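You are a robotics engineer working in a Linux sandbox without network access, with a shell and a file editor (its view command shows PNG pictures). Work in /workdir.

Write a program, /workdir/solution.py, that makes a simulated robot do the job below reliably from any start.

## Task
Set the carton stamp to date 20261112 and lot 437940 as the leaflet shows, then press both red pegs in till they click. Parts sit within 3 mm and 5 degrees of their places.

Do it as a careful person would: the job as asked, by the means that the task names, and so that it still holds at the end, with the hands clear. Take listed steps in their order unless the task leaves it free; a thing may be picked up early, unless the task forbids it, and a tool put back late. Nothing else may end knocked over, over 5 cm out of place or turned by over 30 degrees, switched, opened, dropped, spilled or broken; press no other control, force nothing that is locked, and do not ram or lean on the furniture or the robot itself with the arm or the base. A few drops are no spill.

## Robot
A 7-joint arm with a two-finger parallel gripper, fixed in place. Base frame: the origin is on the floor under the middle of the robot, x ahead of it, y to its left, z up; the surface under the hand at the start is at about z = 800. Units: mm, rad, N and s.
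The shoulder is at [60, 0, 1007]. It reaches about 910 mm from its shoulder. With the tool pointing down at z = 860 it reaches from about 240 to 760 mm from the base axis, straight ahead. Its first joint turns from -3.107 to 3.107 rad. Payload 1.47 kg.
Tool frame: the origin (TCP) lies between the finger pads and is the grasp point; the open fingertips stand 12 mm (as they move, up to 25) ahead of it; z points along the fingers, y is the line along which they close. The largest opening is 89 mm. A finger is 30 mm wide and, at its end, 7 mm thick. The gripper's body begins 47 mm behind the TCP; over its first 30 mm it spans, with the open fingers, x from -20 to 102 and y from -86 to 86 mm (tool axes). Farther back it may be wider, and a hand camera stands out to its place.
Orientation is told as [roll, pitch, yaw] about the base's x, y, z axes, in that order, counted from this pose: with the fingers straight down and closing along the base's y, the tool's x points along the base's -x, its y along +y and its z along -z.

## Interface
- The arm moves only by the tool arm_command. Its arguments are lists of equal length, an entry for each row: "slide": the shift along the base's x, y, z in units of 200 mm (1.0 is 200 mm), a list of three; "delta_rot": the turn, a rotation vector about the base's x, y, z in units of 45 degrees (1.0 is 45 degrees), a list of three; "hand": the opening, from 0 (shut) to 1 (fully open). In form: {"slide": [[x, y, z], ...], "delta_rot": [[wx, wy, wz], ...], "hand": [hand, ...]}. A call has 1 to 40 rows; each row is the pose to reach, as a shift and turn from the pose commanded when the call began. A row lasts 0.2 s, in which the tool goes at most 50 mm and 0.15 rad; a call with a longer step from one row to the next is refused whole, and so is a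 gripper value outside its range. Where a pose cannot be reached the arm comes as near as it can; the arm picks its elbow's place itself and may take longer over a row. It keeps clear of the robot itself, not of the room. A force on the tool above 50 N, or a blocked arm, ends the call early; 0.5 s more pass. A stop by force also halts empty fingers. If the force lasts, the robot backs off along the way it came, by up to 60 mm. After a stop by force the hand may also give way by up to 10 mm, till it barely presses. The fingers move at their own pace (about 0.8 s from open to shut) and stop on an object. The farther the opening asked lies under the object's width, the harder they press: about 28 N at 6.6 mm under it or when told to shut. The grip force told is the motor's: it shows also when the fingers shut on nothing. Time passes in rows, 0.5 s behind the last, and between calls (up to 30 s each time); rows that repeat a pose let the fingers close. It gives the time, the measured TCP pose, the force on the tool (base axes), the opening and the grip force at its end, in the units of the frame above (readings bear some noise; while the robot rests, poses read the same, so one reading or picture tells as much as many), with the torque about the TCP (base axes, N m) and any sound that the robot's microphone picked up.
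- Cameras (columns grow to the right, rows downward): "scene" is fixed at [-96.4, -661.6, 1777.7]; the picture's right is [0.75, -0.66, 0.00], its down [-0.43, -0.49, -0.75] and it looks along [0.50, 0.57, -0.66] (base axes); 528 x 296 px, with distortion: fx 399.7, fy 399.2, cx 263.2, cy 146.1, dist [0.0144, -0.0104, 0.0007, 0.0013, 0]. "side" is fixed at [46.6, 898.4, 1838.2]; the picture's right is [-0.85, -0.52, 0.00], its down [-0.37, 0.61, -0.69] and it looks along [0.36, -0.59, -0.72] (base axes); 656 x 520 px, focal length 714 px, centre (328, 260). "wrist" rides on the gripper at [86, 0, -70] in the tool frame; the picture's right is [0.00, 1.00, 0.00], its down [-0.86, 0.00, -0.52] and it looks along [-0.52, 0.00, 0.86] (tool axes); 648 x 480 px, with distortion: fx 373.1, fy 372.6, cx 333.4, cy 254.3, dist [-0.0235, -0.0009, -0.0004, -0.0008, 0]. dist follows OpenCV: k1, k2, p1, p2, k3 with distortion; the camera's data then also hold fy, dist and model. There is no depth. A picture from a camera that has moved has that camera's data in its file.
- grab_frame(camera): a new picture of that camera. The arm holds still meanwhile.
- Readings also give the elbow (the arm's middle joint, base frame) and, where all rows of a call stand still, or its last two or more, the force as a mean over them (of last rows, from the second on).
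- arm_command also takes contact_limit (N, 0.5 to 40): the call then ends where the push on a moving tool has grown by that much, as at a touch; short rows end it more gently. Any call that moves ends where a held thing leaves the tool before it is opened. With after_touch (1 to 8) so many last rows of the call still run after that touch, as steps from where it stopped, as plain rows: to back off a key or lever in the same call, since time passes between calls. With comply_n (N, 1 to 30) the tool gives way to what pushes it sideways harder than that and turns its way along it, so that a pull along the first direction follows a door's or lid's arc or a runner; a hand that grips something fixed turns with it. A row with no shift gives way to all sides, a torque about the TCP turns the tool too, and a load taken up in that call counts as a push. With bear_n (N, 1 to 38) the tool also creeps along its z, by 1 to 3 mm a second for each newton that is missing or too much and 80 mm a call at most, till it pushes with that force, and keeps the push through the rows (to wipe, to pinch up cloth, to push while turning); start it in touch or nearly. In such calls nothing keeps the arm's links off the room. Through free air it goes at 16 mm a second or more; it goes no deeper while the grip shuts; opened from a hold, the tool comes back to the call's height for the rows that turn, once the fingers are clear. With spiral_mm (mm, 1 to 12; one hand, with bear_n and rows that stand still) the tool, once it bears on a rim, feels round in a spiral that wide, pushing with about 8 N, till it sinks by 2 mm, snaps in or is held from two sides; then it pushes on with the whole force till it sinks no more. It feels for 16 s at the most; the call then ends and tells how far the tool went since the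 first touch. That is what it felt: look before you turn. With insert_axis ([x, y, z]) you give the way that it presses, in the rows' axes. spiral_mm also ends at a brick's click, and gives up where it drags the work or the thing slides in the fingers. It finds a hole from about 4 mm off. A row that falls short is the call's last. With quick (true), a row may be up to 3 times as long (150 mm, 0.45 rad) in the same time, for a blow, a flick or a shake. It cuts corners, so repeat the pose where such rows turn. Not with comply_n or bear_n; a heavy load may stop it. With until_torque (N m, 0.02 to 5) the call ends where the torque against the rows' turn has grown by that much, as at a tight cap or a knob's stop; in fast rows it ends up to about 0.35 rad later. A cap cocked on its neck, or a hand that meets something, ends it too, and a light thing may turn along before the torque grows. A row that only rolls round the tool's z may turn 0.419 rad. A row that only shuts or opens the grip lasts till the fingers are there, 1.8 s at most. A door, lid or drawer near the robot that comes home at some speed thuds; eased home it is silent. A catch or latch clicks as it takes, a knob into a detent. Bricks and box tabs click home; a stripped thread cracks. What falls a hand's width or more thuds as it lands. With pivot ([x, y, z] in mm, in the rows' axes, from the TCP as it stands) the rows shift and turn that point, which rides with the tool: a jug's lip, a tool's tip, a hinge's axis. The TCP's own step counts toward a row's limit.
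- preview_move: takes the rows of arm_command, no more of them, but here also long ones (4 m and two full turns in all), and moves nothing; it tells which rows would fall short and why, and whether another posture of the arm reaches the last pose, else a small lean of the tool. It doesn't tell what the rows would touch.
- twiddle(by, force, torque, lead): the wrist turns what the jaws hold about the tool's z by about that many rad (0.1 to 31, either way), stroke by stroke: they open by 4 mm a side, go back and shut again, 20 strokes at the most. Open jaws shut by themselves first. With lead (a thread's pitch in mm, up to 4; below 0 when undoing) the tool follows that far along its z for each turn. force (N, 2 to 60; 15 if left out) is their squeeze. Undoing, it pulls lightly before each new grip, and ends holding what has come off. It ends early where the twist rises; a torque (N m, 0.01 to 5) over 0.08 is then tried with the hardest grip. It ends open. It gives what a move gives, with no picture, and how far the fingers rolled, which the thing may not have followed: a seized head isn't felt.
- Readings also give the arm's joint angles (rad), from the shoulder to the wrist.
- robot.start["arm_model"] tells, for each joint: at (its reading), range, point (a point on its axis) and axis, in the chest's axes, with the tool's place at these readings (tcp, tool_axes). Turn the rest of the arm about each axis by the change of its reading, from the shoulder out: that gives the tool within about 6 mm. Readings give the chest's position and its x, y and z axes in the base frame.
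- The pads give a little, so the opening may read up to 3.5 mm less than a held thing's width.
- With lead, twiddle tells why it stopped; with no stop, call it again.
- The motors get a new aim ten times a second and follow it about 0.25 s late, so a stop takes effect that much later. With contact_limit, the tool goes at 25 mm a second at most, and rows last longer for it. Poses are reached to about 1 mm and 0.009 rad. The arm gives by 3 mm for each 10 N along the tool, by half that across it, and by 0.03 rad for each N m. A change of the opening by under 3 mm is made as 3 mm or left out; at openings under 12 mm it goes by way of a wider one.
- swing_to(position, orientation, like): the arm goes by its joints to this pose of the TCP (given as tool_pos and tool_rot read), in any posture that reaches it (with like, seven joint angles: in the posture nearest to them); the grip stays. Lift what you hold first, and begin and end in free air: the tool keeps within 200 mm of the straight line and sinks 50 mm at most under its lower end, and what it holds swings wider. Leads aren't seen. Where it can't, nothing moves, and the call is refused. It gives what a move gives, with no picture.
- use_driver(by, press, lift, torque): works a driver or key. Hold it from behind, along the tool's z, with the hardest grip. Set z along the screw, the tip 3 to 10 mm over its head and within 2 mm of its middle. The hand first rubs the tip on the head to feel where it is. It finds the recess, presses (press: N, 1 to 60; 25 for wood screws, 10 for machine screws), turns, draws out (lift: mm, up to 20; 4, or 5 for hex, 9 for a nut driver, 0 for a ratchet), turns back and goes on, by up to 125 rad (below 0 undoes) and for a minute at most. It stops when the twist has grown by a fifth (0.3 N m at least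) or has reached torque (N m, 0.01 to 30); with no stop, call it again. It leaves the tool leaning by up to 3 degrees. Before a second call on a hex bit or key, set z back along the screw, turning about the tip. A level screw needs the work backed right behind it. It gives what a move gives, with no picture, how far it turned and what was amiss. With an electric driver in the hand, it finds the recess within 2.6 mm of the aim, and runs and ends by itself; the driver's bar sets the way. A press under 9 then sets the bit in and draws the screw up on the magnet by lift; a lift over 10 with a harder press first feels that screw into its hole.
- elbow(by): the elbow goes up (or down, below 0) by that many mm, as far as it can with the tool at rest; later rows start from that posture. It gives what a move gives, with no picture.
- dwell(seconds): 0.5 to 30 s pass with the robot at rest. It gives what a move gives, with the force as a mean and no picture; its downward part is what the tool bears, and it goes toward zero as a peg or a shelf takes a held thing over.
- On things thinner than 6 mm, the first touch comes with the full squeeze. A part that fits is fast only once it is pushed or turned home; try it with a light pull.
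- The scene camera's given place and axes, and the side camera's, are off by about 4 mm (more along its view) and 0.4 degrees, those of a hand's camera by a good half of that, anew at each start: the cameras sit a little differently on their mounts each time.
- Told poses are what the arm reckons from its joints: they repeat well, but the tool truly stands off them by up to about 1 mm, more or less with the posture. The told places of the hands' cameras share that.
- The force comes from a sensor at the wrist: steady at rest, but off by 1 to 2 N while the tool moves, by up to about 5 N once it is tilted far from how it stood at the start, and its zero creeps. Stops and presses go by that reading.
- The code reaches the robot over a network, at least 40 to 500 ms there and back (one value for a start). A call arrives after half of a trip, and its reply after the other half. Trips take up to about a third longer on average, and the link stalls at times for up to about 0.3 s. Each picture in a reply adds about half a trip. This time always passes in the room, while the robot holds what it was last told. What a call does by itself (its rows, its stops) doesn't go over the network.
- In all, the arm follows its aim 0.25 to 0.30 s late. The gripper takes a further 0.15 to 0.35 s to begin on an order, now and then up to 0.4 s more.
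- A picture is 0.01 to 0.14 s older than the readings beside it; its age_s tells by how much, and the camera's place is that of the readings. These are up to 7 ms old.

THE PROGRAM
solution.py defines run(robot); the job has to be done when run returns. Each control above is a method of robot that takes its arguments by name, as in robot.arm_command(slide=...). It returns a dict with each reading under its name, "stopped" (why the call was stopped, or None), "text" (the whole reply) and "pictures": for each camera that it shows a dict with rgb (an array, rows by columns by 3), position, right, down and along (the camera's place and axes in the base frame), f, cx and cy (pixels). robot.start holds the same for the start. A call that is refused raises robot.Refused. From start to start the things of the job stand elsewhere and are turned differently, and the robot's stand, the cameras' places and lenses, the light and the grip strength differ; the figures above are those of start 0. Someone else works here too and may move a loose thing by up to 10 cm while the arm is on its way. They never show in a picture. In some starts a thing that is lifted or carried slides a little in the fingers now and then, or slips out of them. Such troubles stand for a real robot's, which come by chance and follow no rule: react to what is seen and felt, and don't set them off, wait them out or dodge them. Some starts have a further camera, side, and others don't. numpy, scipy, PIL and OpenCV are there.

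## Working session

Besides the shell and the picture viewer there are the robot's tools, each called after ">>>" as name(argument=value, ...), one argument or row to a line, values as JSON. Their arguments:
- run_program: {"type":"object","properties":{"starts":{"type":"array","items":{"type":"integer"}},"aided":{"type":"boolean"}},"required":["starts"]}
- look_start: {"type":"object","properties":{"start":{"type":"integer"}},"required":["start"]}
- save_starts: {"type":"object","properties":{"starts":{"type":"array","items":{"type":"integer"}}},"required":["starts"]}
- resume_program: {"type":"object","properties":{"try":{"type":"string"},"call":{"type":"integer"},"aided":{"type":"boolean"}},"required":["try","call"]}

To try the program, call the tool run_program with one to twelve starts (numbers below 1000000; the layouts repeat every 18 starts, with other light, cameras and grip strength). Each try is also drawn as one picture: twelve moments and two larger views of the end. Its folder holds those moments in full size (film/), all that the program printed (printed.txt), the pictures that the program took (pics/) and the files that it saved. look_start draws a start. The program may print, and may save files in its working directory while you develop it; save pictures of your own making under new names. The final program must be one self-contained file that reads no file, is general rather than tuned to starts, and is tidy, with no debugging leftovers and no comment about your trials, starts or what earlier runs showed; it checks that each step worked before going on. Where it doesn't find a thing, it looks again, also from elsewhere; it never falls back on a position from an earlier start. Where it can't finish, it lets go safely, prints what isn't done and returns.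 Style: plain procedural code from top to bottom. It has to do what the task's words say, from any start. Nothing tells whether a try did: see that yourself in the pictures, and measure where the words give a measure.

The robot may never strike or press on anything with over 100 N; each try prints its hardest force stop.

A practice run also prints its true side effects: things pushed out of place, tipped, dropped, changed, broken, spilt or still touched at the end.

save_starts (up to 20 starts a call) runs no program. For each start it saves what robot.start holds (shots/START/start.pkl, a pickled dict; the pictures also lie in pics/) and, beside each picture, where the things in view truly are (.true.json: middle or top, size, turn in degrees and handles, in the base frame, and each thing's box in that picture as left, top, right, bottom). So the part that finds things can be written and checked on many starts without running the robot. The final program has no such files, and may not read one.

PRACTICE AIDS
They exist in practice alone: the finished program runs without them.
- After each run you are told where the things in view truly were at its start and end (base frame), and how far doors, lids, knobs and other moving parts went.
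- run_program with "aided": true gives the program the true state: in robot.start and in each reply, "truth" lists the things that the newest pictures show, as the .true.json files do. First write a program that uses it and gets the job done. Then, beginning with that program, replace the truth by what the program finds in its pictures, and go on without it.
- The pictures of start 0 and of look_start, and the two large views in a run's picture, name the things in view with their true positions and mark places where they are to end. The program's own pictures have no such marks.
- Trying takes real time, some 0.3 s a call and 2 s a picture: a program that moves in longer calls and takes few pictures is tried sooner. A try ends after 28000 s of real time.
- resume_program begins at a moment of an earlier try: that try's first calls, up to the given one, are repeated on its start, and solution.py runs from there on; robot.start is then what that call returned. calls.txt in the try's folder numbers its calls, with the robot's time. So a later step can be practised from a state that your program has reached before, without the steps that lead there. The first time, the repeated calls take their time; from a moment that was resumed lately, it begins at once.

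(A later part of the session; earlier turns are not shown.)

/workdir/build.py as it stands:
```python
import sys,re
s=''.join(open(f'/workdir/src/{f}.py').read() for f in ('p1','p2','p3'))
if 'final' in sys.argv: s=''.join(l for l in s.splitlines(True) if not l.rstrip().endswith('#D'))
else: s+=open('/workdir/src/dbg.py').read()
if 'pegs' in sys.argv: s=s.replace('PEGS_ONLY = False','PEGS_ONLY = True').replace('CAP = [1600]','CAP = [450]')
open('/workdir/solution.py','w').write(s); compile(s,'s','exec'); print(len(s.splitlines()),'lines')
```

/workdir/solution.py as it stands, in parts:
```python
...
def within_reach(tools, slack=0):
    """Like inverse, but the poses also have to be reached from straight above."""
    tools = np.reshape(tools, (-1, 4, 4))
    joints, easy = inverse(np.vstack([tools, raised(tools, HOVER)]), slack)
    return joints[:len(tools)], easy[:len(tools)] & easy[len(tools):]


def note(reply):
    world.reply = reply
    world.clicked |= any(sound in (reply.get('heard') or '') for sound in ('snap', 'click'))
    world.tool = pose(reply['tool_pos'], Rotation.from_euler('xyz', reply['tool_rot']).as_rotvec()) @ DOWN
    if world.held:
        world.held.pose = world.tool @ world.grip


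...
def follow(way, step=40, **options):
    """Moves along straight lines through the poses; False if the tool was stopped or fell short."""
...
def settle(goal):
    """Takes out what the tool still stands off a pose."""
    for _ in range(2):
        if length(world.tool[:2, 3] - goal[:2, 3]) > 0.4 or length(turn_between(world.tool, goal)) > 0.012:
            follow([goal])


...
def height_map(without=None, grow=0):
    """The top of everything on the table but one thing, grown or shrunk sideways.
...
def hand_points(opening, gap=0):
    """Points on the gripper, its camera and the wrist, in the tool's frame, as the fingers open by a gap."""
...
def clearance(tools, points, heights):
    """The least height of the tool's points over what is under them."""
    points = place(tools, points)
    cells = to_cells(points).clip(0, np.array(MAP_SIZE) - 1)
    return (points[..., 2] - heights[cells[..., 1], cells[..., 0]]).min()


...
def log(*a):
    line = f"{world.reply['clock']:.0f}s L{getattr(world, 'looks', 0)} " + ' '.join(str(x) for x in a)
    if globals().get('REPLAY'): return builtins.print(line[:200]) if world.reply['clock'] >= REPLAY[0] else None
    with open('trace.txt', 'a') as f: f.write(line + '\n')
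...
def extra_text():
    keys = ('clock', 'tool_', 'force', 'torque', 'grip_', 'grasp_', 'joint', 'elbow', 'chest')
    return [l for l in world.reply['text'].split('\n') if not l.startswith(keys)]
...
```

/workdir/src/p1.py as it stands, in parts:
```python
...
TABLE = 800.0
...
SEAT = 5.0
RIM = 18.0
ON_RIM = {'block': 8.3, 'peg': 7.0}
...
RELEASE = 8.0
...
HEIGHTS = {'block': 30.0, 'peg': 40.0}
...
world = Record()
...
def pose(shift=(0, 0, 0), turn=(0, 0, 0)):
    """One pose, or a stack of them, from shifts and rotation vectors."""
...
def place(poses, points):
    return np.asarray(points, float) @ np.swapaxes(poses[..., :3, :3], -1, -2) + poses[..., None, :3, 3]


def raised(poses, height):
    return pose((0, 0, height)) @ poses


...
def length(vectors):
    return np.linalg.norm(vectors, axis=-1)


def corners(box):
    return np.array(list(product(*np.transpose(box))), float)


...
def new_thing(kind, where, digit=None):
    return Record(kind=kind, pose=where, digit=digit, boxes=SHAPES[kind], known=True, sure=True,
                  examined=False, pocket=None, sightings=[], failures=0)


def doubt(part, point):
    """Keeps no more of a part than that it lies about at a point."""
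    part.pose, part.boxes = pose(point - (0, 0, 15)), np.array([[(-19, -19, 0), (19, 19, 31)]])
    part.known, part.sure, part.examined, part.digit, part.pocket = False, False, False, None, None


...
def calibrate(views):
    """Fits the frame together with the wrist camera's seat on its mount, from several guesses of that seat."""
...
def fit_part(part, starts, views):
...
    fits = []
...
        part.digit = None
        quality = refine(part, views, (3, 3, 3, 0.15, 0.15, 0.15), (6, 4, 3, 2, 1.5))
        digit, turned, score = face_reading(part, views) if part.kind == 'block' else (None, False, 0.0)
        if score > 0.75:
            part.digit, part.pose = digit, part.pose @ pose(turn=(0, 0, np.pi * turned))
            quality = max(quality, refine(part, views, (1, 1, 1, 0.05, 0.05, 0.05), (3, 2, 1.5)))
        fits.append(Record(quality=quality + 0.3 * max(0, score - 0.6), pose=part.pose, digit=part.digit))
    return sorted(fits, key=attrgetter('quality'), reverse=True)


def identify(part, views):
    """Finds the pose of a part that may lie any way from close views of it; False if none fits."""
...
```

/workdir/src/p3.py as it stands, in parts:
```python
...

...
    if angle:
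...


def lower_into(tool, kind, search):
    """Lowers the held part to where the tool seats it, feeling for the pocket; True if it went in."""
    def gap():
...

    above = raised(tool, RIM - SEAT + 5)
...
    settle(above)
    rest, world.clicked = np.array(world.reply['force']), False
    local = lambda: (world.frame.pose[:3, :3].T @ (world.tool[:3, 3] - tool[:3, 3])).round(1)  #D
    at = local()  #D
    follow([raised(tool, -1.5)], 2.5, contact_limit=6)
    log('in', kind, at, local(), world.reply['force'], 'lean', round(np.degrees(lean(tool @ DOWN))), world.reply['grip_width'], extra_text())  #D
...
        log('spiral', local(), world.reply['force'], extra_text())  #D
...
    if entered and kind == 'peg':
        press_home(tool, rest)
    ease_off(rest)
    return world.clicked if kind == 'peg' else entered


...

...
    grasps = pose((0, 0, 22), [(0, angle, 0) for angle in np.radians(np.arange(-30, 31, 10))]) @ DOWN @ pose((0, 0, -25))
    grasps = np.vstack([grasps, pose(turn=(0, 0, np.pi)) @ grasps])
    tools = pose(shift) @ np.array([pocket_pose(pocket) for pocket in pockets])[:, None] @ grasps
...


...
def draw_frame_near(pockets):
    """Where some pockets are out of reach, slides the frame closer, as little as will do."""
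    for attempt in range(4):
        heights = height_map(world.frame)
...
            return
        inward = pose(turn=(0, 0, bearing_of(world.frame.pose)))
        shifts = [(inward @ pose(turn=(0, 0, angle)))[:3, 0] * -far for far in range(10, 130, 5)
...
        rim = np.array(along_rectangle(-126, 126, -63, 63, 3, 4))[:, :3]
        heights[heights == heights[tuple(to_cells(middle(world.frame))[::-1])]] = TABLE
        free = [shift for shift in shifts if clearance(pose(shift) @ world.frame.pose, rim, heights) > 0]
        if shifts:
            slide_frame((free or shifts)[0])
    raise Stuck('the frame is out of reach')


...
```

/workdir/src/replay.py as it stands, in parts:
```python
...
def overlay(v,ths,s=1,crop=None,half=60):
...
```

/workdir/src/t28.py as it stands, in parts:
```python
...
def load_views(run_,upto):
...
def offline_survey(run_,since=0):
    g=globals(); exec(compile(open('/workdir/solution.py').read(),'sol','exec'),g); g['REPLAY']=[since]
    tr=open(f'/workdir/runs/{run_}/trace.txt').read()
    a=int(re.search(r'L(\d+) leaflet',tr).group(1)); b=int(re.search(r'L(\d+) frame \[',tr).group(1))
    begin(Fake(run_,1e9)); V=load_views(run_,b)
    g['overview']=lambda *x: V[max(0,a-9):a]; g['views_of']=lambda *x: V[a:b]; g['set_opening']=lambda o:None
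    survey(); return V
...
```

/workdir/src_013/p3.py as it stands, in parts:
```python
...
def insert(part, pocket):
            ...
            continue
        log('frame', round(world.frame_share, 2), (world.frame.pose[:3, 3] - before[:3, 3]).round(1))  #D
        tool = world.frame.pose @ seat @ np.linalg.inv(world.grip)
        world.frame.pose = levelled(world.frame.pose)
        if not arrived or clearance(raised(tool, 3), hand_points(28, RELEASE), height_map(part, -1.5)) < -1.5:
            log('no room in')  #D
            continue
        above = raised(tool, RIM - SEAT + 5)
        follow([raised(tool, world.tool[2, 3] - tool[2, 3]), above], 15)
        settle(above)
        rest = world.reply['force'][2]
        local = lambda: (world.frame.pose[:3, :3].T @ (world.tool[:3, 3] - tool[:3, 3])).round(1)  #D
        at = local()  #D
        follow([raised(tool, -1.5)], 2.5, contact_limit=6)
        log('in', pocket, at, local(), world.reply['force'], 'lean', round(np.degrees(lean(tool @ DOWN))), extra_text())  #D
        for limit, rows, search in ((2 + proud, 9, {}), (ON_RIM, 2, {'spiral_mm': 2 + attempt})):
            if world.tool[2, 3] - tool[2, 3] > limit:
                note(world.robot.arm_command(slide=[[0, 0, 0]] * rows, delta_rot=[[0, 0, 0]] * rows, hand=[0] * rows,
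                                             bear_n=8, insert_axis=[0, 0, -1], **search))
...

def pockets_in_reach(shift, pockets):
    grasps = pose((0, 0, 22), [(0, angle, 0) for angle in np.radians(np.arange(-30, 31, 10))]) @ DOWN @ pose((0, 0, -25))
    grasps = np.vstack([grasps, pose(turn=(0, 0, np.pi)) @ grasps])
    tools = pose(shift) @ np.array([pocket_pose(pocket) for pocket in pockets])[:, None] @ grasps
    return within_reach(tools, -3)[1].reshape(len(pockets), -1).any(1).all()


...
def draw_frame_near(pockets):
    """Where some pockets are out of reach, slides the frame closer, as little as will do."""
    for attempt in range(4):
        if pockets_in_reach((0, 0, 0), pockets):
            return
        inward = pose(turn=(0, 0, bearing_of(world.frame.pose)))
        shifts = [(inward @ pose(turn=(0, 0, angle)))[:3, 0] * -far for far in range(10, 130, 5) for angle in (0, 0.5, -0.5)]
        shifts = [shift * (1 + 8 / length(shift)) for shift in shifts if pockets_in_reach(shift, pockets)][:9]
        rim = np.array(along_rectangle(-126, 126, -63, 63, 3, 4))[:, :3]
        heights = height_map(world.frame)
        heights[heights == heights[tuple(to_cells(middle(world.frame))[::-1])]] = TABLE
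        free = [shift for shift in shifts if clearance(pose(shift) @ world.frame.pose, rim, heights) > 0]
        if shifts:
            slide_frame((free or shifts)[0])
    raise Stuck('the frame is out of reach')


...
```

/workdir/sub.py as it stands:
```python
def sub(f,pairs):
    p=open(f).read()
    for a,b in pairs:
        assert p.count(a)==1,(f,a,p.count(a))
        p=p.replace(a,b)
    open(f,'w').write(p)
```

```bash
cd /workdir && python3 - <<'EOF'
from sub import sub
sub('src/p1.py',[
('''    """Fits a part's edges from each start, a block also end over end, and reads its digit; best first."""
    if part.kind == 'block':
        starts = np.vstack([starts, starts @ pose((0, 0, HEIGHTS['block']), (np.pi, 0, 0))])
    fits = []
    for part.pose in starts:
''','''    """Fits a part's edges from each start, also end over end, and reads its digit; best first."""
    fits = []
    for part.pose in np.vstack([starts, starts @ pose((0, 0, HEIGHTS[part.kind]), (np.pi, 0, 0))]):
''')])
sub('src/p3.py',[
('''def lower_into(tool, kind, search):''','''def bear_down(angle, rows, **options):
    """Bears on the held part while turning it about its foot."""
    turns = np.outer(np.arange(1, rows + 1) / rows, (0, 0, angle / (np.pi / 4)))
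    if angle:
        options['pivot'] = (world.held.pose - world.tool)[:3, 3].tolist()
    note(world.robot.arm_command(slide=[[0, 0, 0]] * rows, delta_rot=turns.tolist(), hand=[0] * rows,
                                 bear_n=12, insert_axis=[0, 0, -1], **options))


def lower_into(tool, kind, search):'''),
('''    for gap, rows, options in ((2, 9, {}), (ON_RIM[kind], 2, {'spiral_mm': search})):
        if world.tool[2, 3] - tool[2, 3] > gap:
            note(world.robot.arm_command(slide=[[0, 0, 0]] * rows, delta_rot=[[0, 0, 0]] * rows, hand=[0] * rows,
                                         bear_n=8, insert_axis=[0, 0, -1], **options))
            log('spiral' if options else 'bear', local(), world.reply['force'], extra_text())  #D
    entered = world.tool[2, 3] - tool[2, 3] < ON_RIM[kind]
''','''    if gap() > 2:
        bear_down(0, 6)
        log('bear', local(), world.reply['force'])  #D
    for angle in (0.03, -0.06, 0.075, -0.09, 0.045):
        if gap() > ON_RIM[kind]:
            bear_down(angle, 4)
            log('wiggle', local(), world.reply['force'])  #D
    if gap() > ON_RIM[kind]:
        bear_down(0, 2, spiral_mm=search)
        log('spiral', local(), world.reply['force'], extra_text())  #D
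    entered = gap() < ON_RIM[kind]
'''),
('''    above = raised(tool, RIM - SEAT + 5)
''','''    def gap():
        return world.tool[2, 3] - tool[2, 3]

    above = raised(tool, RIM - SEAT + 5)
'''),
('''    follow([raised(tool, world.tool[2, 3] - tool[2, 3]), above], 15)
    settle(above)
    rest,''','''    follow([raised(tool, gap()), above], 15)
    settle(above)
    rest,'''),
('''def pockets_in_reach(shift, pockets):
''','''def pockets_in_reach(shift, pockets, heights):
    """Whether the hand could serve the pockets, clear of tall things, if the frame were shifted."""
'''),
('''    return within_reach(tools, -3)[1].reshape(len(pockets), -1).any(1).all()
''','''    easy = within_reach(tools, -3)[1].reshape(len(pockets), -1)
    body = hand_points(28, RELEASE)
    body = body[body[:, 2] < -20]
    return all(any(clearance(tool, body, heights) > 0.3 for tool in options[reached])
               for options, reached in zip(tools, easy))
'''),
('''        if pockets_in_reach((0, 0, 0), pockets):
            return
''','''        heights = height_map(world.frame)
        if pockets_in_reach((0, 0, 0), pockets, heights):
            return
'''),
('''for far in range(10, 130, 5) for angle in (0, 0.5, -0.5)]
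        shifts = [shift * (1 + 8 / length(shift)) for shift in shifts if pockets_in_reach(shift, pockets)][:9]
''','''for far in range(10, 130, 5)
                  for angle in (0, 0.5, -0.5, 1.2, -1.2)]
        shifts = [shift * (1 + 8 / length(shift)) for shift in shifts if pockets_in_reach(shift, pockets, heights)][:12]
'''),
('''        heights = height_map(world.frame)
        heights[heights ==''','''        heights[heights =='''),
])
EOF
python3 build.py
cat > src/t34.py <<'EOF'
exec(open('/workdir/src/t28.py').read())
import re
np.set_printoptions(suppress=True)
for run_ in sys.argv[1:]:
    g=globals(); exec(compile(open('/workdir/solution.py').read(),'sol','exec'),g); REPLAY=[1e9]
    tr=open(f'/workdir/runs/{run_}/trace.txt').read()
    M=list(re.finditer(r'L(\d+) identify (\w+) (\w+) [\d.]+ \[([\d.]+).*?\] \[([^\]]*)\] \[([^\]]*)\]',tr))
    M=[m for m in M if float(m[4])<0.62]
    if not M or run_=='015_start186': continue
    V0=offline_survey(run_,1e9); V=load_views(run_,int(M[-1][1])); world.parts=[]
    for m in M:
        L=int(m[1]); c=np.array(m[5].split(),float); p=new_thing(m[2],None); doubt(p,c); world.parts=[p]
        out=[]
        def print(*a): out.extend(a[2:])
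        identify(p,V[L-4:L]); builtins.print(run_[2:],L,m[2],m[3],m[4],c.round(),np.array(m[6].split(),float),'->',out[:1],out[1:] and out[1][:3],*out[3:],flush=True)
EOF
ls -d runs/01[3-5]*/ | cut -d/ -f2 | xargs -P2 -n14 python3 src/t34.py 2>&1 | sed 's/  */ /g; s/start//; s/\. / /g'
```

```text
1724 lines
4_4 34 peg None 0.61 [ 486 -305 809.] [-1 0.01 -0.05] -> [None] [0.61 0.6 0.6 ] [ 486 -304.6 809.4] [-1 0.01 -0.05]
3_10 91 peg None 0.5 [772 -77 811.] [-1 0.01 -0.01] -> [None] [0.5 0.5 0.5] [772.5 -77.1 810.6] [ 1 -0.01 -0.01]
4_6 34 peg None 0.61 [580 543 810.] [-1 -0.01 -0.04] -> [None] [0.63 0.63 0.62] [580.1 542.9 810.1] [ 1 0.02 -0.04]
3_11 90 peg None 0.57 [436 229 811.] [-1 0 0.] -> [None] [0.58 0.58 0.58] [435.7 229.1 810.7] [-1 0 0.01]
5_180 80 peg None 0.6 [764 41 810.] [-1 0 0.] -> [None] [0.61 0.6 0.6 ] [763.5 41 809.8] [ 1 -0 -0.]
5_180 94 peg None 0.54 [466 312 810.] [-1 -0 0.01] -> [None] [0.54 0.53 0.53] [466.3 312.4 810.2] [-1 -0 0.01]
3_15 81 peg None 0.61 [696 -92 810.] [-1 -0.01 -0.03] -> [None] [0.6 0.6 0.59] [696.5 -92.3 810.1] [-1 -0.01 -0.03]
5_181 91 peg None 0.6 [437 349 810.] [-1 -0 -0.03] -> [None] [0.59 0.59 0.58] [437.4 348.9 810 ] [-1 -0 -0.03]
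3_16 83 peg None 0.55 [473 -54 810.] [-1 0.01 0.01] -> [None] [0.57 0.57 0.55] [473.1 -54.2 810.5] [-1 0.01 0.01]
3_16 96 peg None 0.51 [501 -70 810.] [-1 -0.01 -0.02] -> [None] [0.57 0.55 0.36] [501 -70.4 809.9] [-1 -0.02 -0.01]
3_16 114 peg None 0.32 [ 655 -154 827.] [-0.27 0.42 0.87] -> [None] [0.61 0.57 0.46] [ 654.9 -155.8 826.4] [0.02 0.42 0.91]
3_16 121 peg None 0.5 [ 528 -195 810.] [-1 -0.02 -0.02] -> [None] [0.45 0.43 0.42] [ 531.3 -197.9 805.8] [ 0.05 1 -0.07]
3_16 136 peg None 0.56 [ 504 -129 816.] [0.01 0.01 1 ] -> [None] [0.54 0.54 0.53] [ 504.2 -128.8 815.5] [0.01 0.01 1 ]
3_16 158 peg None 0.49 [ 445 -101 814.] [ 0.02 1 -0.02] -> [None] [0.48 0.48 0.47] [ 445.4 -100.7 814.3] [-0.02 -1 -0.02]
3_16 172 peg None 0.58 [ 658 -156 820.] [-0.01 0 1 ] -> [None] [0.5 0.48 0.47] [ 657.5 -156.1 820.3] [-0.02 0.01 1 ]
5_183 79 peg None 0.57 [429 172 810.] [-1 0.01 -0.04] -> [None] [0.57 0.57 0.55] [429.1 172.1 809.5] [ 1 -0 -0.04]
3_3 115 peg None 0.57 [618 19 826.] [0.01 0.44 0.9 ] -> [None] [0.59 0.58 0.49] [618.1 19.2 826.1] [-0.01 -0.44 0.9 ]
5_189 95 peg None 0.55 [524 211 811.] [-1 -0 0.06] -> [None] [0.58 0.57 0.56] [524.6 210.7 811.3] [ 1 -0.03 0.04]
3_3 131 peg None 0.61 [618 19 826.] [0 0.44 0.9 ] -> [None] [0.6 0.59 0.54] [618.5 18.9 826.1] [0 0.45 0.9 ]
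3_3 167 peg None 0.59 [618 19 826.] [-0 -0.42 0.91] -> [None] [0.61 0.6 0.6 ] [618.1 19.1 825.6] [-0.02 -0.42 0.91]
3_6 76 peg None 0.58 [473 130 810.] [-1 -0 -0.04] -> [None] [0.6 0.59 0.58] [472.9 129.9 809.6] [-1 -0 -0.04]
3_6 88 peg None 0.61 [556 112 810.] [-1 0.01 -0.02] -> [None] [0.61 0.61 0.6 ] [556.4 112.2 809.8] [-1 0.01 -0.02]
3_6 93 peg None 0.59 [556 112 810.] [-1 0.01 -0.04] -> [None] [0.65 0.65 0.62] [556.5 112.4 809.9] [ 1 -0.01 0.04]
4_10 34 peg None 0.51 [ 811 -171 810.] [-1 -0.02 0.06] -> [None] [0.51 0.5 0.5 ] [ 810.8 -170.8 809.9] [-1 -0.02 0.05]
4_16 20 peg None 0.54 [472 -55 811.] [-1 0 0.] -> [None] [0.52 0.51 0.51] [472.5 -54.8 810.8] [-1 -0 0.]
```

```bash
cd /workdir && python3 - <<'EOF'
from sub import sub
sub('src/p1.py',[
('''        fits.append(Record(quality=quality + 0.3 * max(0, score - 0.6), pose=part.pose, digit=part.digit))
''','''        lowest = min(place(part.pose, corners(box))[:, 2].min() for box in part.boxes)
        quality += 0.3 * max(0, score - 0.6) - 0.05 * max(0, TABLE - 1.5 - lowest)
        fits.append(Record(quality=quality, pose=part.pose, digit=part.digit))
''')])
EOF
python3 build.py; python3 src/t34.py 013_start16 | sed 's/  */ /g'; python3 src/t28.py 015_start182 015_start184 014_start10
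```

```text
1726 lines
3_start16 83 peg None 0.55 [473. -54. 810.] [-1. 0.01 0.01] -> [None] [0.57 0.57 0.55] [473.1 -54.2 810.5] [-1. 0.01 0.01]
3_start16 96 peg None 0.51 [501. -70. 810.] [-1. -0.01 -0.02] -> [None] [0.57 0.55 0.18] [501. -70.4 809.9] [-1. -0.02 -0.01]
3_start16 114 peg None 0.32 [ 655. -154. 827.] [-0.27 0.42 0.87] -> [None] [0.61 0.57 0.46] [ 654.9 -155.8 826.4] [0.02 0.42 0.91]
3_start16 121 peg None 0.5 [ 528. -195. 810.] [-1. -0.02 -0.02] -> [None] [0.37 0.26 0.25] [ 530.6 -185.6 812.3] [-0.04 -0.99 -0.13]
3_start16 136 peg None 0.56 [ 504. -129. 816.] [0.01 0.01 1. ] -> [None] [0.54 0.54 0.53] [ 504.2 -128.8 815.5] [0.01 0.01 1. ]
3_start16 158 peg None 0.49 [ 445. -101. 814.] [ 0.02 1. -0.02] -> [None] [0.48 0.48 0.47] [ 445.4 -100.7 814.3] [-0.02 -1. -0.02]
3_start16 172 peg None 0.58 [ 658. -156. 820.] [-0.01 0. 1. ] -> [None] [0.5 0.48 0.47] [ 657.5 -156.1 820.3] [-0.02 0.01 1. ]
015_start182 2 b(630,-209,180) b(632,290,180) c(650,546,1) l(798,-14,93) [-0.8  0.  -0.2] 0.75 001112223445567889bp 2 19s
015_start184 4 b(557,146,8) b(629,-308,180) c(651,452,0) l(823,-33,97) [-0.7 -1.1  5. ] 0.70 001112223445567889bpp 3 19s
014_start10 10 b(687,222,179) b(682,-259,1) c(700,504,178) l(877,42,86) [ 0.9 -1.1  3.9] 0.73 001112223445567889bpp 3 19s
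```

```bash
cd /workdir && cat > src/t35.py <<'EOF'
exec(open('/workdir/src/t28.py').read())
run_,L=sys.argv[1],int(sys.argv[2]); c=np.array(sys.argv[4:7],float)
offline_survey(run_,1e9); V=load_views(run_,L)[-4:]; p=new_thing(sys.argv[3],None); doubt(p,c); world.parts=[p]; REPLAY=[0]; world.reply['clock']=1
identify(p,V)
cv2.imwrite('/workdir/view/a.png',np.hstack([overlay(v,[p],2,c,90) for v in V]))
EOF
python3 src/t35.py 013_start16 121 peg 528 -195 810
```

```text
1s L0 identify peg None [0.38 0.28 0.28 0.28 0.27 0.27] 96 [ 530.6 -185.6  812.4] [-0.04 -0.99 -0.14]
```

View /workdir/view/a.png

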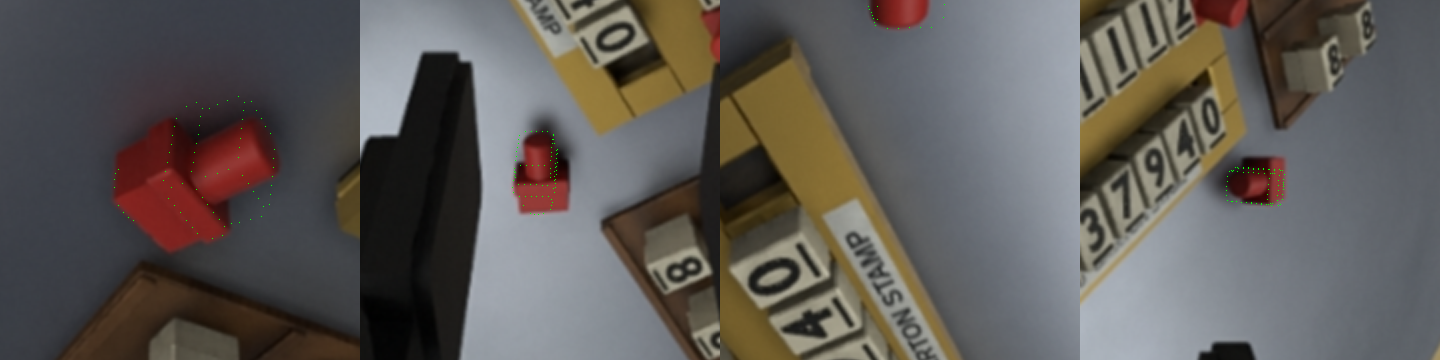

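>>> run_program(
  starts=[190,191,192,193,194,195,196,197,200,204],
)

```text
start 190: the program ran to its end; ended at 841 s after 539 calls; force stops 1, the hardest at 50 N; side effects: none; picture: runs/021_start190/film.png
truly, at the start (base frame, mm): brass stamp frame middle [683.0, 59.0, 817.0], turned -2.0 degrees; number two type block middle [618.0, 357.0, 815.0], turned -178.0 degrees; number zero type block middle [404.0, 96.0, 815.0], turned 93.0 degrees; number two type block middle [454.0, -75.0, 815.0], turned 109.0 degrees; number six type block middle [523.0, -85.0, 815.0], turned 7.0 degrees; number one type block middle [550.0, 166.0, 815.0], turned -138.0 degrees; number one type block middle [621.0, 154.0, 821.0], turned 9.0 degrees; number one type block middle [402.0, 160.0, 815.0], turned -179.0 degrees; number two type block middle [553.0, -146.0, 815.0], turned -124.0 degrees; number four type block middle [457.0, -134.0, 815.0], turned -2.0 degrees; number three type block middle [699.0, -72.0, 815.0], turned 46.0 degrees; number seven type block middle [534.0, -339.0, 815.0], turned -13.0 degrees; number nine type block middle [601.0, -44.0, 815.0], turned -173.0 degrees; number four type block middle [668.0, -404.0, 815.0], turned -147.0 degrees; number zero type block middle [826.0, 204.0, 815.0], turned -56.0 degrees; red locking peg middle [813.0, -166.0, 810.0], turned -114.0 degrees
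truly, at the end (base frame, mm): brass stamp frame middle [684.0, 59.0, 817.0], turned -2.0 degrees; number two type block middle [757.0, 87.0, 820.0], turned -2.0 degrees; number zero type block middle [613.0, 92.0, 820.0], turned -2.0 degrees; number two type block middle [637.0, 91.0, 820.0], turned -2.0 degrees; number six type block middle [661.0, 90.0, 820.0], turned -2.0 degrees; number one type block middle [733.0, 88.0, 820.0], turned -2.0 degrees; number one type block middle [685.0, 89.0, 820.0], turned -2.0 degrees; number one type block middle [709.0, 88.0, 820.0], turned -2.0 degrees; number two type block middle [589.0, 93.0, 820.0], turned -3.0 degrees; number four type block middle [635.0, 35.0, 820.0], turned -2.0 degrees; number three type block middle [658.0, 34.0, 820.0], turned -3.0 degrees; number seven type block middle [683.0, 34.0, 820.0], turned -1.0 degrees; number nine type block middle [707.0, 33.0, 820.0], turned -3.0 degrees; number four type block middle [731.0, 32.0, 820.0], turned -2.0 degrees; number zero type block middle [755.0, 31.0, 820.0], turned -2.0 degrees; red locking peg middle [778.0, 30.0, 825.0], turned -1.0 degrees
The stamp is set to date 20261112 and lot 437940, and both pegs have clicked.

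start 191: the program ran to its end; ended at 249 s after 156 calls; force stops 0; side effects: none; picture: runs/021_start191/film.png
truly, at the start (base frame, mm): brass stamp frame middle [613.0, 66.0, 817.0], turned -90.0 degrees; number two type block middle [543.0, 251.0, 815.0], turned -59.0 degrees; number zero type block middle [673.0, 478.0, 815.0], turned -137.0 degrees; number two type block middle [728.0, 143.0, 815.0], turned -58.0 degrees; number six type block middle [687.0, -296.0, 815.0], turned -120.0 degrees; number one type block middle [492.0, 333.0, 815.0], turned -71.0 degrees; number one type block middle [736.0, 95.0, 815.0], turned 140.0 degrees; number one type block middle [737.0, 378.0, 815.0], turned 157.0 degrees; number two type block middle [507.0, 442.0, 815.0], turned 76.0 degrees; number four type block middle [472.0, 34.0, 815.0], turned 58.0 degrees; number three type block middle [601.0, 496.0, 815.0], turned -177.0 degrees; number seven type block middle [491.0, -163.0, 815.0], turned 6.0 degrees; number nine type block middle [515.0, -21.0, 815.0], turned -52.0 degrees; number four type block middle [521.0, -82.0, 815.0], turned -1.0 degrees; number zero type block middle [669.0, 231.0, 814.0], turned 164.0 degrees; red locking peg middle [436.0, 224.0, 810.0], turned 86.0 degrees
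truly, at the end (base frame, mm): brass stamp frame middle [613.0, 66.0, 817.0], turned -90.0 degrees; number two type block middle [644.0, 114.0, 820.0], turned -90.0 degrees; number zero type block middle [645.0, 138.0, 820.0], turned -90.0 degrees; number two type block middle [644.0, 162.0, 820.0], turned -89.0 degrees; number six type block middle [644.0, 90.0, 820.0], turned -90.0 degrees; number one type block middle [644.0, 66.0, 820.0], turned -90.0 degrees; number one type block middle [710.0, 101.0, 810.0], turned 8.0 degrees; number one type block middle [644.0, 42.0, 820.0], turned -90.0 degrees; number two type block middle [507.0, 442.0, 815.0], turned 76.0 degrees; number four type block middle [472.0, 34.0, 815.0], turned 58.0 degrees; number three type block middle [601.0, 496.0, 815.0], turned -177.0 degrees; number seven type block middle [491.0, -163.0, 815.0], turned 6.0 degrees; number nine type block middle [515.0, -21.0, 815.0], turned -52.0 degrees; number four type block middle [521.0, -82.0, 815.0], turned -1.0 degrees; number zero type block middle [669.0, 231.0, 814.0], turned 164.0 degrees; red locking peg middle [436.0, 224.0, 810.0], turned 86.0 degrees
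Stopped: no free place was found to put a part down
Not done, by row and pocket: date 6, date 7, date 8, lot 3, lot 4, lot 5, lot 6, lot 7, lot 8, date 9, lot 9

start 192: the program ran to its end; ended at 790 s after 527 calls; force stops 0; side effects: none; picture: runs/021_start192/film.png
truly, at the start (base frame, mm): brass stamp frame middle [763.0, 21.0, 817.0], turned -94.0 degrees; number two type block middle [552.0, -46.0, 815.0], turned -32.0 degrees; number zero type block middle [518.0, 170.0, 815.0], turned 94.0 degrees; number two type block middle [607.0, 454.0, 815.0], turned -34.0 degrees; number six type block middle [601.0, 88.0, 815.0], turned -67.0 degrees; number one type block middle [851.0, 269.0, 815.0], turned -168.0 degrees; number one type block middle [645.0, -42.0, 815.0], turned -137.0 degrees; number one type block middle [654.0, 167.0, 815.0], turned 40.0 degrees; number two type block middle [642.0, 401.0, 810.0], turned -83.0 degrees; number four type block middle [685.0, -317.0, 815.0], turned 109.0 degrees; number three type block middle [730.0, 360.0, 821.0], turned 118.0 degrees; number seven type block middle [770.0, -346.0, 815.0], turned -133.0 degrees; number nine type block middle [602.0, -90.0, 815.0], turned -74.0 degrees; number four type block middle [544.0, -163.0, 815.0], turned -49.0 degrees; number zero type block middle [613.0, 30.0, 815.0], turned 66.0 degrees; red locking peg middle [538.0, 95.0, 810.0], turned 162.0 degrees
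truly, at the end (base frame, mm): brass stamp frame middle [747.0, 21.0, 817.0], turned -96.0 degrees; number two type block middle [787.0, 113.0, 820.0], turned -96.0 degrees; number zero type block middle [715.0, -48.0, 820.0], turned -96.0 degrees; number two type block middle [782.0, 66.0, 820.0], turned -96.0 degrees; number six type block middle [780.0, 42.0, 820.0], turned -96.0 degrees; number one type block middle [773.0, -30.0, 820.0], turned -96.0 degrees; number one type block middle [777.0, 18.0, 820.0], turned -96.0 degrees; number one type block middle [775.0, -6.0, 820.0], turned -96.0 degrees; number two type block middle [770.0, -54.0, 820.0], turned -96.0 degrees; number four type block middle [717.0, -24.0, 820.0], turned -95.0 degrees; number three type block middle [724.0, 48.0, 820.0], turned -96.0 degrees; number seven type block middle [722.0, 23.0, 820.0], turned -96.0 degrees; number nine type block middle [719.0, 0.0, 820.0], turned -95.0 degrees; number four type block middle [727.0, 71.0, 820.0], turned -96.0 degrees; number zero type block middle [785.0, 90.0, 820.0], turned -96.0 degrees; red locking peg middle [768.0, -77.0, 825.0], turned -97.0 degrees
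The stamp is set to date 20261112 and lot 437940, and both pegs have clicked.

start 193: the program ran to its end; ended at 750 s after 475 calls; force stops 0; side effects: none; picture: runs/021_start193/film.png
truly, at the start (base frame, mm): brass stamp frame middle [556.0, 330.0, 817.0], turned -45.0 degrees; number two type block middle [705.0, 314.0, 815.0], turned 115.0 degrees; number zero type block middle [277.0, 331.0, 815.0], turned -97.0 degrees; number two type block middle [442.0, 435.0, 818.0], turned 27.0 degrees; number six type block middle [729.0, 277.0, 815.0], turned 131.0 degrees; number one type block middle [416.0, 207.0, 815.0], turned -21.0 degrees; number one type block middle [429.0, 267.0, 815.0], turned -170.0 degrees; number one type block middle [357.0, 343.0, 815.0], turned -139.0 degrees; number two type block middle [281.0, 646.0, 815.0], turned 18.0 degrees; number four type block middle [547.0, 155.0, 815.0], turned 86.0 degrees; number three type block middle [490.0, 247.0, 815.0], turned 35.0 degrees; number seven type block middle [624.0, -17.0, 815.0], turned -48.0 degrees; number nine type block middle [358.0, 187.0, 815.0], turned -9.0 degrees; number four type block middle [888.0, 207.0, 815.0], turned 164.0 degrees; number zero type block middle [328.0, 485.0, 821.0], turned -137.0 degrees; red locking peg middle [552.0, 554.0, 810.0], turned 169.0 degrees
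truly, at the end (base frame, mm): brass stamp frame middle [556.0, 330.0, 817.0], turned -45.0 degrees; number two type block middle [544.0, 386.0, 820.0], turned -45.0 degrees; number zero type block middle [589.0, 261.0, 820.0], turned -45.0 degrees; number two type block middle [629.0, 301.0, 820.0], turned -45.0 degrees; number six type block middle [561.0, 369.0, 820.0], turned -45.0 degrees; number one type block middle [595.0, 335.0, 820.0], turned -45.0 degrees; number one type block middle [579.0, 352.0, 820.0], turned -45.0 degrees; number one type block middle [612.0, 318.0, 820.0], turned -45.0 degrees; number two type block middle [511.0, 420.0, 820.0], turned -45.0 degrees; number four type block middle [505.0, 346.0, 820.0], turned -45.0 degrees; number three type block middle [522.0, 329.0, 820.0], turned -46.0 degrees; number seven type block middle [538.0, 312.0, 820.0], turned -45.0 degrees; number nine type block middle [556.0, 295.0, 820.0], turned -45.0 degrees; number four type block middle [572.0, 278.0, 820.0], turned -45.0 degrees; number zero type block middle [527.0, 402.0, 820.0], turned -45.0 degrees; red locking peg middle [607.0, 244.0, 825.0], turned -45.0 degrees
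The stamp is set to date 20261112 and lot 437940, and both pegs have clicked.

start 194: the program ran to its end; ended at 803 s after 501 calls; force stops 0; side effects: none; picture: runs/021_start194/film.png
truly, at the start (base frame, mm): brass stamp frame middle [592.0, -2.0, 817.0], turned -86.0 degrees; number two type block middle [635.0, 140.0, 810.0], turned 94.0 degrees; number zero type block middle [641.0, 261.0, 821.0], turned 7.0 degrees; number two type block middle [407.0, 118.0, 815.0], turned -167.0 degrees; number six type block middle [726.0, -146.0, 815.0], turned 163.0 degrees; number one type block middle [464.0, 349.0, 815.0], turned 62.0 degrees; number one type block middle [575.0, 139.0, 810.0], turned -89.0 degrees; number one type block middle [660.0, 389.0, 815.0], turned 154.0 degrees; number two type block middle [475.0, 19.0, 815.0], turned -15.0 degrees; number four type block middle [543.0, -161.0, 815.0], turned -12.0 degrees; number three type block middle [722.0, -57.0, 815.0], turned 84.0 degrees; number seven type block middle [628.0, -412.0, 815.0], turned 174.0 degrees; number nine type block middle [498.0, -102.0, 815.0], turned 179.0 degrees; number four type block middle [334.0, -179.0, 815.0], turned -77.0 degrees; number zero type block middle [703.0, 178.0, 821.0], turned -69.0 degrees; red locking peg middle [483.0, -206.0, 810.0], turned 156.0 degrees
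truly, at the end (base frame, mm): brass stamp frame middle [592.0, -2.0, 817.0], turned -86.0 degrees; number two type block middle [629.0, -71.0, 820.0], turned -86.0 degrees; number zero type block middle [573.0, -76.0, 820.0], turned -86.0 degrees; number two type block middle [619.0, 49.0, 820.0], turned -86.0 degrees; number six type block middle [621.0, 25.0, 820.0], turned -86.0 degrees; number one type block middle [623.0, 1.0, 820.0], turned -86.0 degrees; number one type block middle [627.0, -47.0, 820.0], turned -85.0 degrees; number one type block middle [625.0, -23.0, 820.0], turned -86.0 degrees; number two type block middle [616.0, 96.0, 820.0], turned -86.0 degrees; number four type block middle [564.0, 44.0, 820.0], turned -85.0 degrees; number three type block middle [566.0, 20.0, 820.0], turned -85.0 degrees; number seven type block middle [567.0, -3.0, 820.0], turned -86.0 degrees; number nine type block middle [569.0, -27.0, 820.0], turned -86.0 degrees; number four type block middle [572.0, -52.0, 820.0], turned -86.0 degrees; number zero type block middle [617.0, 72.0, 820.0], turned -86.0 degrees; red locking peg middle [575.0, -100.0, 825.0], turned -86.0 degrees
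The stamp is set to date 20261112 and lot 437940, and both pegs have clicked.

start 195: the program ran to its end; ended at 904 s after 602 calls; force stops 0; side effects: none; picture: runs/021_start195/film.png
truly, at the start (base frame, mm): brass stamp frame middle [579.0, 20.0, 817.0], turned -97.0 degrees; number two type block middle [377.0, 168.0, 815.0], turned 72.0 degrees; number zero type block middle [578.0, 229.0, 821.0], turned -22.0 degrees; number two type block middle [548.0, 354.0, 815.0], turned 48.0 degrees; number six type block middle [647.0, -147.0, 815.0], turned -63.0 degrees; number one type block middle [397.0, 292.0, 815.0], turned 151.0 degrees; number one type block middle [633.0, 396.0, 815.0], turned 91.0 degrees; number one type block middle [686.0, 82.0, 815.0], turned 33.0 degrees; number two type block middle [701.0, 27.0, 815.0], turned -136.0 degrees; number four type block middle [511.0, -395.0, 815.0], turned 61.0 degrees; number three type block middle [764.0, 325.0, 815.0], turned 18.0 degrees; number seven type block middle [541.0, -144.0, 815.0], turned 41.0 degrees; number nine type block middle [445.0, -211.0, 815.0], turned -25.0 degrees; number four type block middle [435.0, -265.0, 815.0], turned -30.0 degrees; number zero type block middle [509.0, 269.0, 815.0], turned -138.0 degrees; red locking peg middle [425.0, -14.0, 810.0], turned 178.0 degrees
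truly, at the end (base frame, mm): brass stamp frame middle [579.0, 20.0, 817.0], turned -97.0 degrees; number two type block middle [615.0, 64.0, 820.0], turned -97.0 degrees; number zero type block middle [618.0, 87.0, 820.0], turned -97.0 degrees; number two type block middle [601.0, -55.0, 820.0], turned -97.0 degrees; number six type block middle [612.0, 40.0, 820.0], turned -97.0 degrees; number one type block middle [609.0, 16.0, 820.0], turned -97.0 degrees; number one type block middle [603.0, -32.0, 820.0], turned -97.0 degrees; number one type block middle [606.0, -8.0, 820.0], turned -95.0 degrees; number two type block middle [620.0, 112.0, 820.0], turned -97.0 degrees; number four type block middle [548.0, -25.0, 820.0], turned -97.0 degrees; number three type block middle [556.0, 46.0, 820.0], turned -97.0 degrees; number seven type block middle [553.0, 23.0, 820.0], turned -97.0 degrees; number nine type block middle [551.0, -2.0, 820.0], turned -97.0 degrees; number four type block middle [559.0, 70.0, 820.0], turned -97.0 degrees; number zero type block middle [545.0, -49.0, 820.0], turned -97.0 degrees; red locking peg middle [543.0, -73.0, 825.0], turned -97.0 degrees
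The stamp is set to date 20261112 and lot 437940, and both pegs have clicked.

start 196: the program ran to its end; ended at 652 s after 414 calls; force stops 0; side effects: none; picture: runs/021_start196/film.png
truly, at the start (base frame, mm): brass stamp frame middle [627.0, -60.0, 817.0], turned -90.0 degrees; number two type block middle [683.0, 238.0, 821.0], turned 111.0 degrees; number zero type block middle [728.0, -52.0, 815.0], turned 165.0 degrees; number two type block middle [451.0, 87.0, 815.0], turned -167.0 degrees; number six type block middle [460.0, 12.0, 815.0], turned -74.0 degrees; number one type block middle [575.0, 330.0, 815.0], turned 83.0 degrees; number one type block middle [745.0, 62.0, 815.0], turned -41.0 degrees; number one type block middle [518.0, 66.0, 815.0], turned 8.0 degrees; number two type block middle [539.0, -64.0, 815.0], turned -38.0 degrees; number four type block middle [651.0, -445.0, 815.0], turned 33.0 degrees; number three type block middle [779.0, 268.0, 815.0], turned -124.0 degrees; number seven type block middle [496.0, -124.0, 815.0], turned 173.0 degrees; number nine type block middle [736.0, -212.0, 815.0], turned 78.0 degrees; number four type block middle [591.0, -212.0, 815.0], turned -112.0 degrees; number zero type block middle [754.0, 180.0, 815.0], turned -83.0 degrees; red locking peg middle [530.0, -191.0, 810.0], turned -116.0 degrees
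truly, at the end (base frame, mm): brass stamp frame middle [627.0, -60.0, 817.0], turned -90.0 degrees; number two type block middle [658.0, -132.0, 820.0], turned -90.0 degrees; number zero type block middle [658.0, 12.0, 820.0], turned -90.0 degrees; number two type block middle [658.0, -11.0, 820.0], turned -90.0 degrees; number six type block middle [658.0, -36.0, 820.0], turned -90.0 degrees; number one type block middle [658.0, -107.0, 820.0], turned -90.0 degrees; number one type block middle [658.0, -84.0, 820.0], turned -90.0 degrees; number one type block middle [658.0, -60.0, 820.0], turned -90.0 degrees; number two type block middle [658.0, 36.0, 820.0], turned -90.0 degrees; number four type block middle [602.0, -108.0, 820.0], turned -90.0 degrees; number three type block middle [602.0, -36.0, 820.0], turned -90.0 degrees; number seven type block middle [602.0, -60.0, 820.0], turned -90.0 degrees; number nine type block middle [602.0, -84.0, 820.0], turned -90.0 degrees; number four type block middle [602.0, -12.0, 820.0], turned -90.0 degrees; number zero type block middle [602.0, -131.0, 820.0], turned -90.0 degrees; red locking peg middle [602.0, -156.0, 825.0], turned -89.0 degrees
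The stamp is set to date 20261112 and lot 437940, and both pegs have clicked.

start 197: the program ran to its end; ended at 1002 s after 492 calls; force stops 1, the hardest at 50 N; side effects: none; picture: runs/021_start197/film.png
truly, at the start (base frame, mm): brass stamp frame middle [380.0, 365.0, 817.0], turned 31.0 degrees; number two type block middle [413.0, 614.0, 815.0], turned 61.0 degrees; number zero type block middle [264.0, 699.0, 821.0], turned -128.0 degrees; number two type block middle [175.0, 620.0, 821.0], turned 120.0 degrees; number six type block middle [620.0, 119.0, 815.0], turned -139.0 degrees; number one type block middle [201.0, 780.0, 815.0], turned -78.0 degrees; number one type block middle [356.0, 514.0, 815.0], turned 108.0 degrees; number one type block middle [285.0, 815.0, 815.0], turned 0.0 degrees; number two type block middle [379.0, 588.0, 815.0], turned 58.0 degrees; number four type block middle [427.0, 149.0, 815.0], turned -140.0 degrees; number three type block middle [551.0, 473.0, 815.0], turned 43.0 degrees; number seven type block middle [506.0, 211.0, 815.0], turned -131.0 degrees; number nine type block middle [641.0, 202.0, 815.0], turned 57.0 degrees; number four type block middle [535.0, 71.0, 815.0], turned 86.0 degrees; number zero type block middle [173.0, 438.0, 815.0], turned 26.0 degrees; red locking peg middle [100.0, 477.0, 810.0], turned -118.0 degrees
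truly, at the end (base frame, mm): brass stamp frame middle [380.0, 365.0, 817.0], turned 31.0 degrees; number two type block middle [323.0, 367.0, 820.0], turned 31.0 degrees; number zero type block middle [455.0, 380.0, 820.0], turned 30.0 degrees; number two type block middle [426.0, 428.0, 820.0], turned 29.0 degrees; number six type block middle [344.0, 379.0, 820.0], turned 31.0 degrees; number one type block middle [385.0, 403.0, 820.0], turned 31.0 degrees; number one type block middle [365.0, 391.0, 820.0], turned 31.0 degrees; number one type block middle [405.0, 416.0, 820.0], turned 30.0 degrees; number two type block middle [281.0, 343.0, 820.0], turned 31.0 degrees; number four type block middle [434.0, 368.0, 820.0], turned 30.0 degrees; number three type block middle [372.0, 331.0, 820.0], turned 31.0 degrees; number seven type block middle [393.0, 344.0, 820.0], turned 31.0 degrees; number nine type block middle [414.0, 355.0, 820.0], turned 29.0 degrees; number four type block middle [351.0, 319.0, 820.0], turned 31.0 degrees; number zero type block middle [302.0, 354.0, 820.0], turned 31.0 degrees; red locking peg middle [475.0, 392.0, 825.0], turned -150.0 degrees
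The stamp is set to date 20261112 and lot 437940, and both pegs have clicked.

start 200: the program ran to its end; ended at 1130 s after 604 calls; force stops 0; side effects: none; picture: runs/021_start200/film.png
truly, at the start (base frame, mm): brass stamp frame middle [526.0, -59.0, 817.0], turned 3.0 degrees; number two type block middle [688.0, 133.0, 815.0], turned -147.0 degrees; number zero type block middle [597.0, 55.0, 815.0], turned -132.0 degrees; number two type block middle [352.0, 162.0, 815.0], turned 64.0 degrees; number six type block middle [495.0, -299.0, 815.0], turned 108.0 degrees; number one type block middle [729.0, 404.0, 815.0], turned -59.0 degrees; number one type block middle [594.0, 109.0, 815.0], turned -151.0 degrees; number one type block middle [686.0, 471.0, 815.0], turned 147.0 degrees; number two type block middle [576.0, 435.0, 815.0], turned -178.0 degrees; number four type block middle [644.0, -232.0, 821.0], turned -172.0 degrees; number three type block middle [522.0, 201.0, 815.0], turned 9.0 degrees; number seven type block middle [438.0, -193.0, 815.0], turned 75.0 degrees; number nine type block middle [717.0, -99.0, 815.0], turned 10.0 degrees; number four type block middle [664.0, 60.0, 815.0], turned -145.0 degrees; number zero type block middle [510.0, 89.0, 815.0], turned 158.0 degrees; red locking peg middle [414.0, 283.0, 810.0], turned 71.0 degrees
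truly, at the end (base frame, mm): brass stamp frame middle [526.0, -59.0, 817.0], turned 3.0 degrees; number two type block middle [429.0, -33.0, 820.0], turned 3.0 degrees; number zero type block middle [453.0, -32.0, 820.0], turned 3.0 degrees; number two type block middle [477.0, -31.0, 820.0], turned 3.0 degrees; number six type block middle [501.0, -29.0, 820.0], turned 3.0 degrees; number one type block middle [549.0, -27.0, 820.0], turned 3.0 degrees; number one type block middle [525.0, -28.0, 820.0], turned 3.0 degrees; number one type block middle [572.0, -25.0, 820.0], turned 3.0 degrees; number two type block middle [596.0, -24.0, 820.0], turned 3.0 degrees; number four type block middle [479.0, -86.0, 820.0], turned 3.0 degrees; number three type block middle [503.0, -85.0, 820.0], turned 3.0 degrees; number seven type block middle [527.0, -84.0, 820.0], turned 3.0 degrees; number nine type block middle [552.0, -83.0, 820.0], turned 3.0 degrees; number four type block middle [575.0, -82.0, 820.0], turned 3.0 degrees; number zero type block middle [599.0, -80.0, 820.0], turned 3.0 degrees; red locking peg middle [623.0, -79.0, 825.0], turned -177.0 degrees
The stamp is set to date 20261112 and lot 437940, and both pegs have clicked.

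start 204: the program ran to its end; ended at 691 s after 440 calls; force stops 1, the hardest at 50 N; side effects: none; picture: runs/021_start204/film.png
truly, at the start (base frame, mm): brass stamp frame middle [623.0, 251.0, 817.0], turned -41.0 degrees; number two type block middle [727.0, 295.0, 815.0], turned -145.0 degrees; number zero type block middle [449.0, 180.0, 815.0], turned 164.0 degrees; number two type block middle [508.0, 360.0, 815.0], turned -126.0 degrees; number six type block middle [559.0, 12.0, 815.0], turned -147.0 degrees; number one type block middle [328.0, 503.0, 815.0], turned -26.0 degrees; number one type block middle [387.0, 555.0, 815.0], turned -139.0 degrees; number one type block middle [438.0, 596.0, 815.0], turned 139.0 degrees; number two type block middle [373.0, 204.0, 815.0], turned 17.0 degrees; number four type block middle [613.0, 451.0, 815.0], turned -65.0 degrees; number three type block middle [419.0, 248.0, 815.0], turned -64.0 degrees; number seven type block middle [551.0, 81.0, 815.0], turned 32.0 degrees; number nine type block middle [570.0, 163.0, 815.0], turned 90.0 degrees; number four type block middle [675.0, -69.0, 815.0], turned 88.0 degrees; number zero type block middle [643.0, 408.0, 815.0], turned 36.0 degrees; red locking peg middle [577.0, 546.0, 810.0], turned -39.0 degrees
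truly, at the end (base frame, mm): brass stamp frame middle [623.0, 251.0, 817.0], turned -41.0 degrees; number two type block middle [571.0, 337.0, 820.0], turned -41.0 degrees; number zero type block middle [661.0, 185.0, 820.0], turned -41.0 degrees; number two type block middle [607.0, 306.0, 820.0], turned -41.0 degrees; number six type block middle [625.0, 290.0, 820.0], turned -41.0 degrees; number one type block middle [661.0, 259.0, 820.0], turned -41.0 degrees; number one type block middle [643.0, 275.0, 820.0], turned -41.0 degrees; number one type block middle [680.0, 243.0, 820.0], turned -41.0 degrees; number two type block middle [698.0, 227.0, 820.0], turned -41.0 degrees; number four type block middle [643.0, 201.0, 820.0], turned -41.0 degrees; number three type block middle [589.0, 248.0, 820.0], turned -41.0 degrees; number seven type block middle [607.0, 232.0, 820.0], turned -41.0 degrees; number nine type block middle [625.0, 216.0, 820.0], turned -41.0 degrees; number four type block middle [571.0, 263.0, 820.0], turned -41.0 degrees; number zero type block middle [589.0, 322.0, 820.0], turned -41.0 degrees; red locking peg middle [680.0, 169.0, 825.0], turned -41.0 degrees
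The stamp is set to date 20261112 and lot 437940, and both pegs have clicked.
```

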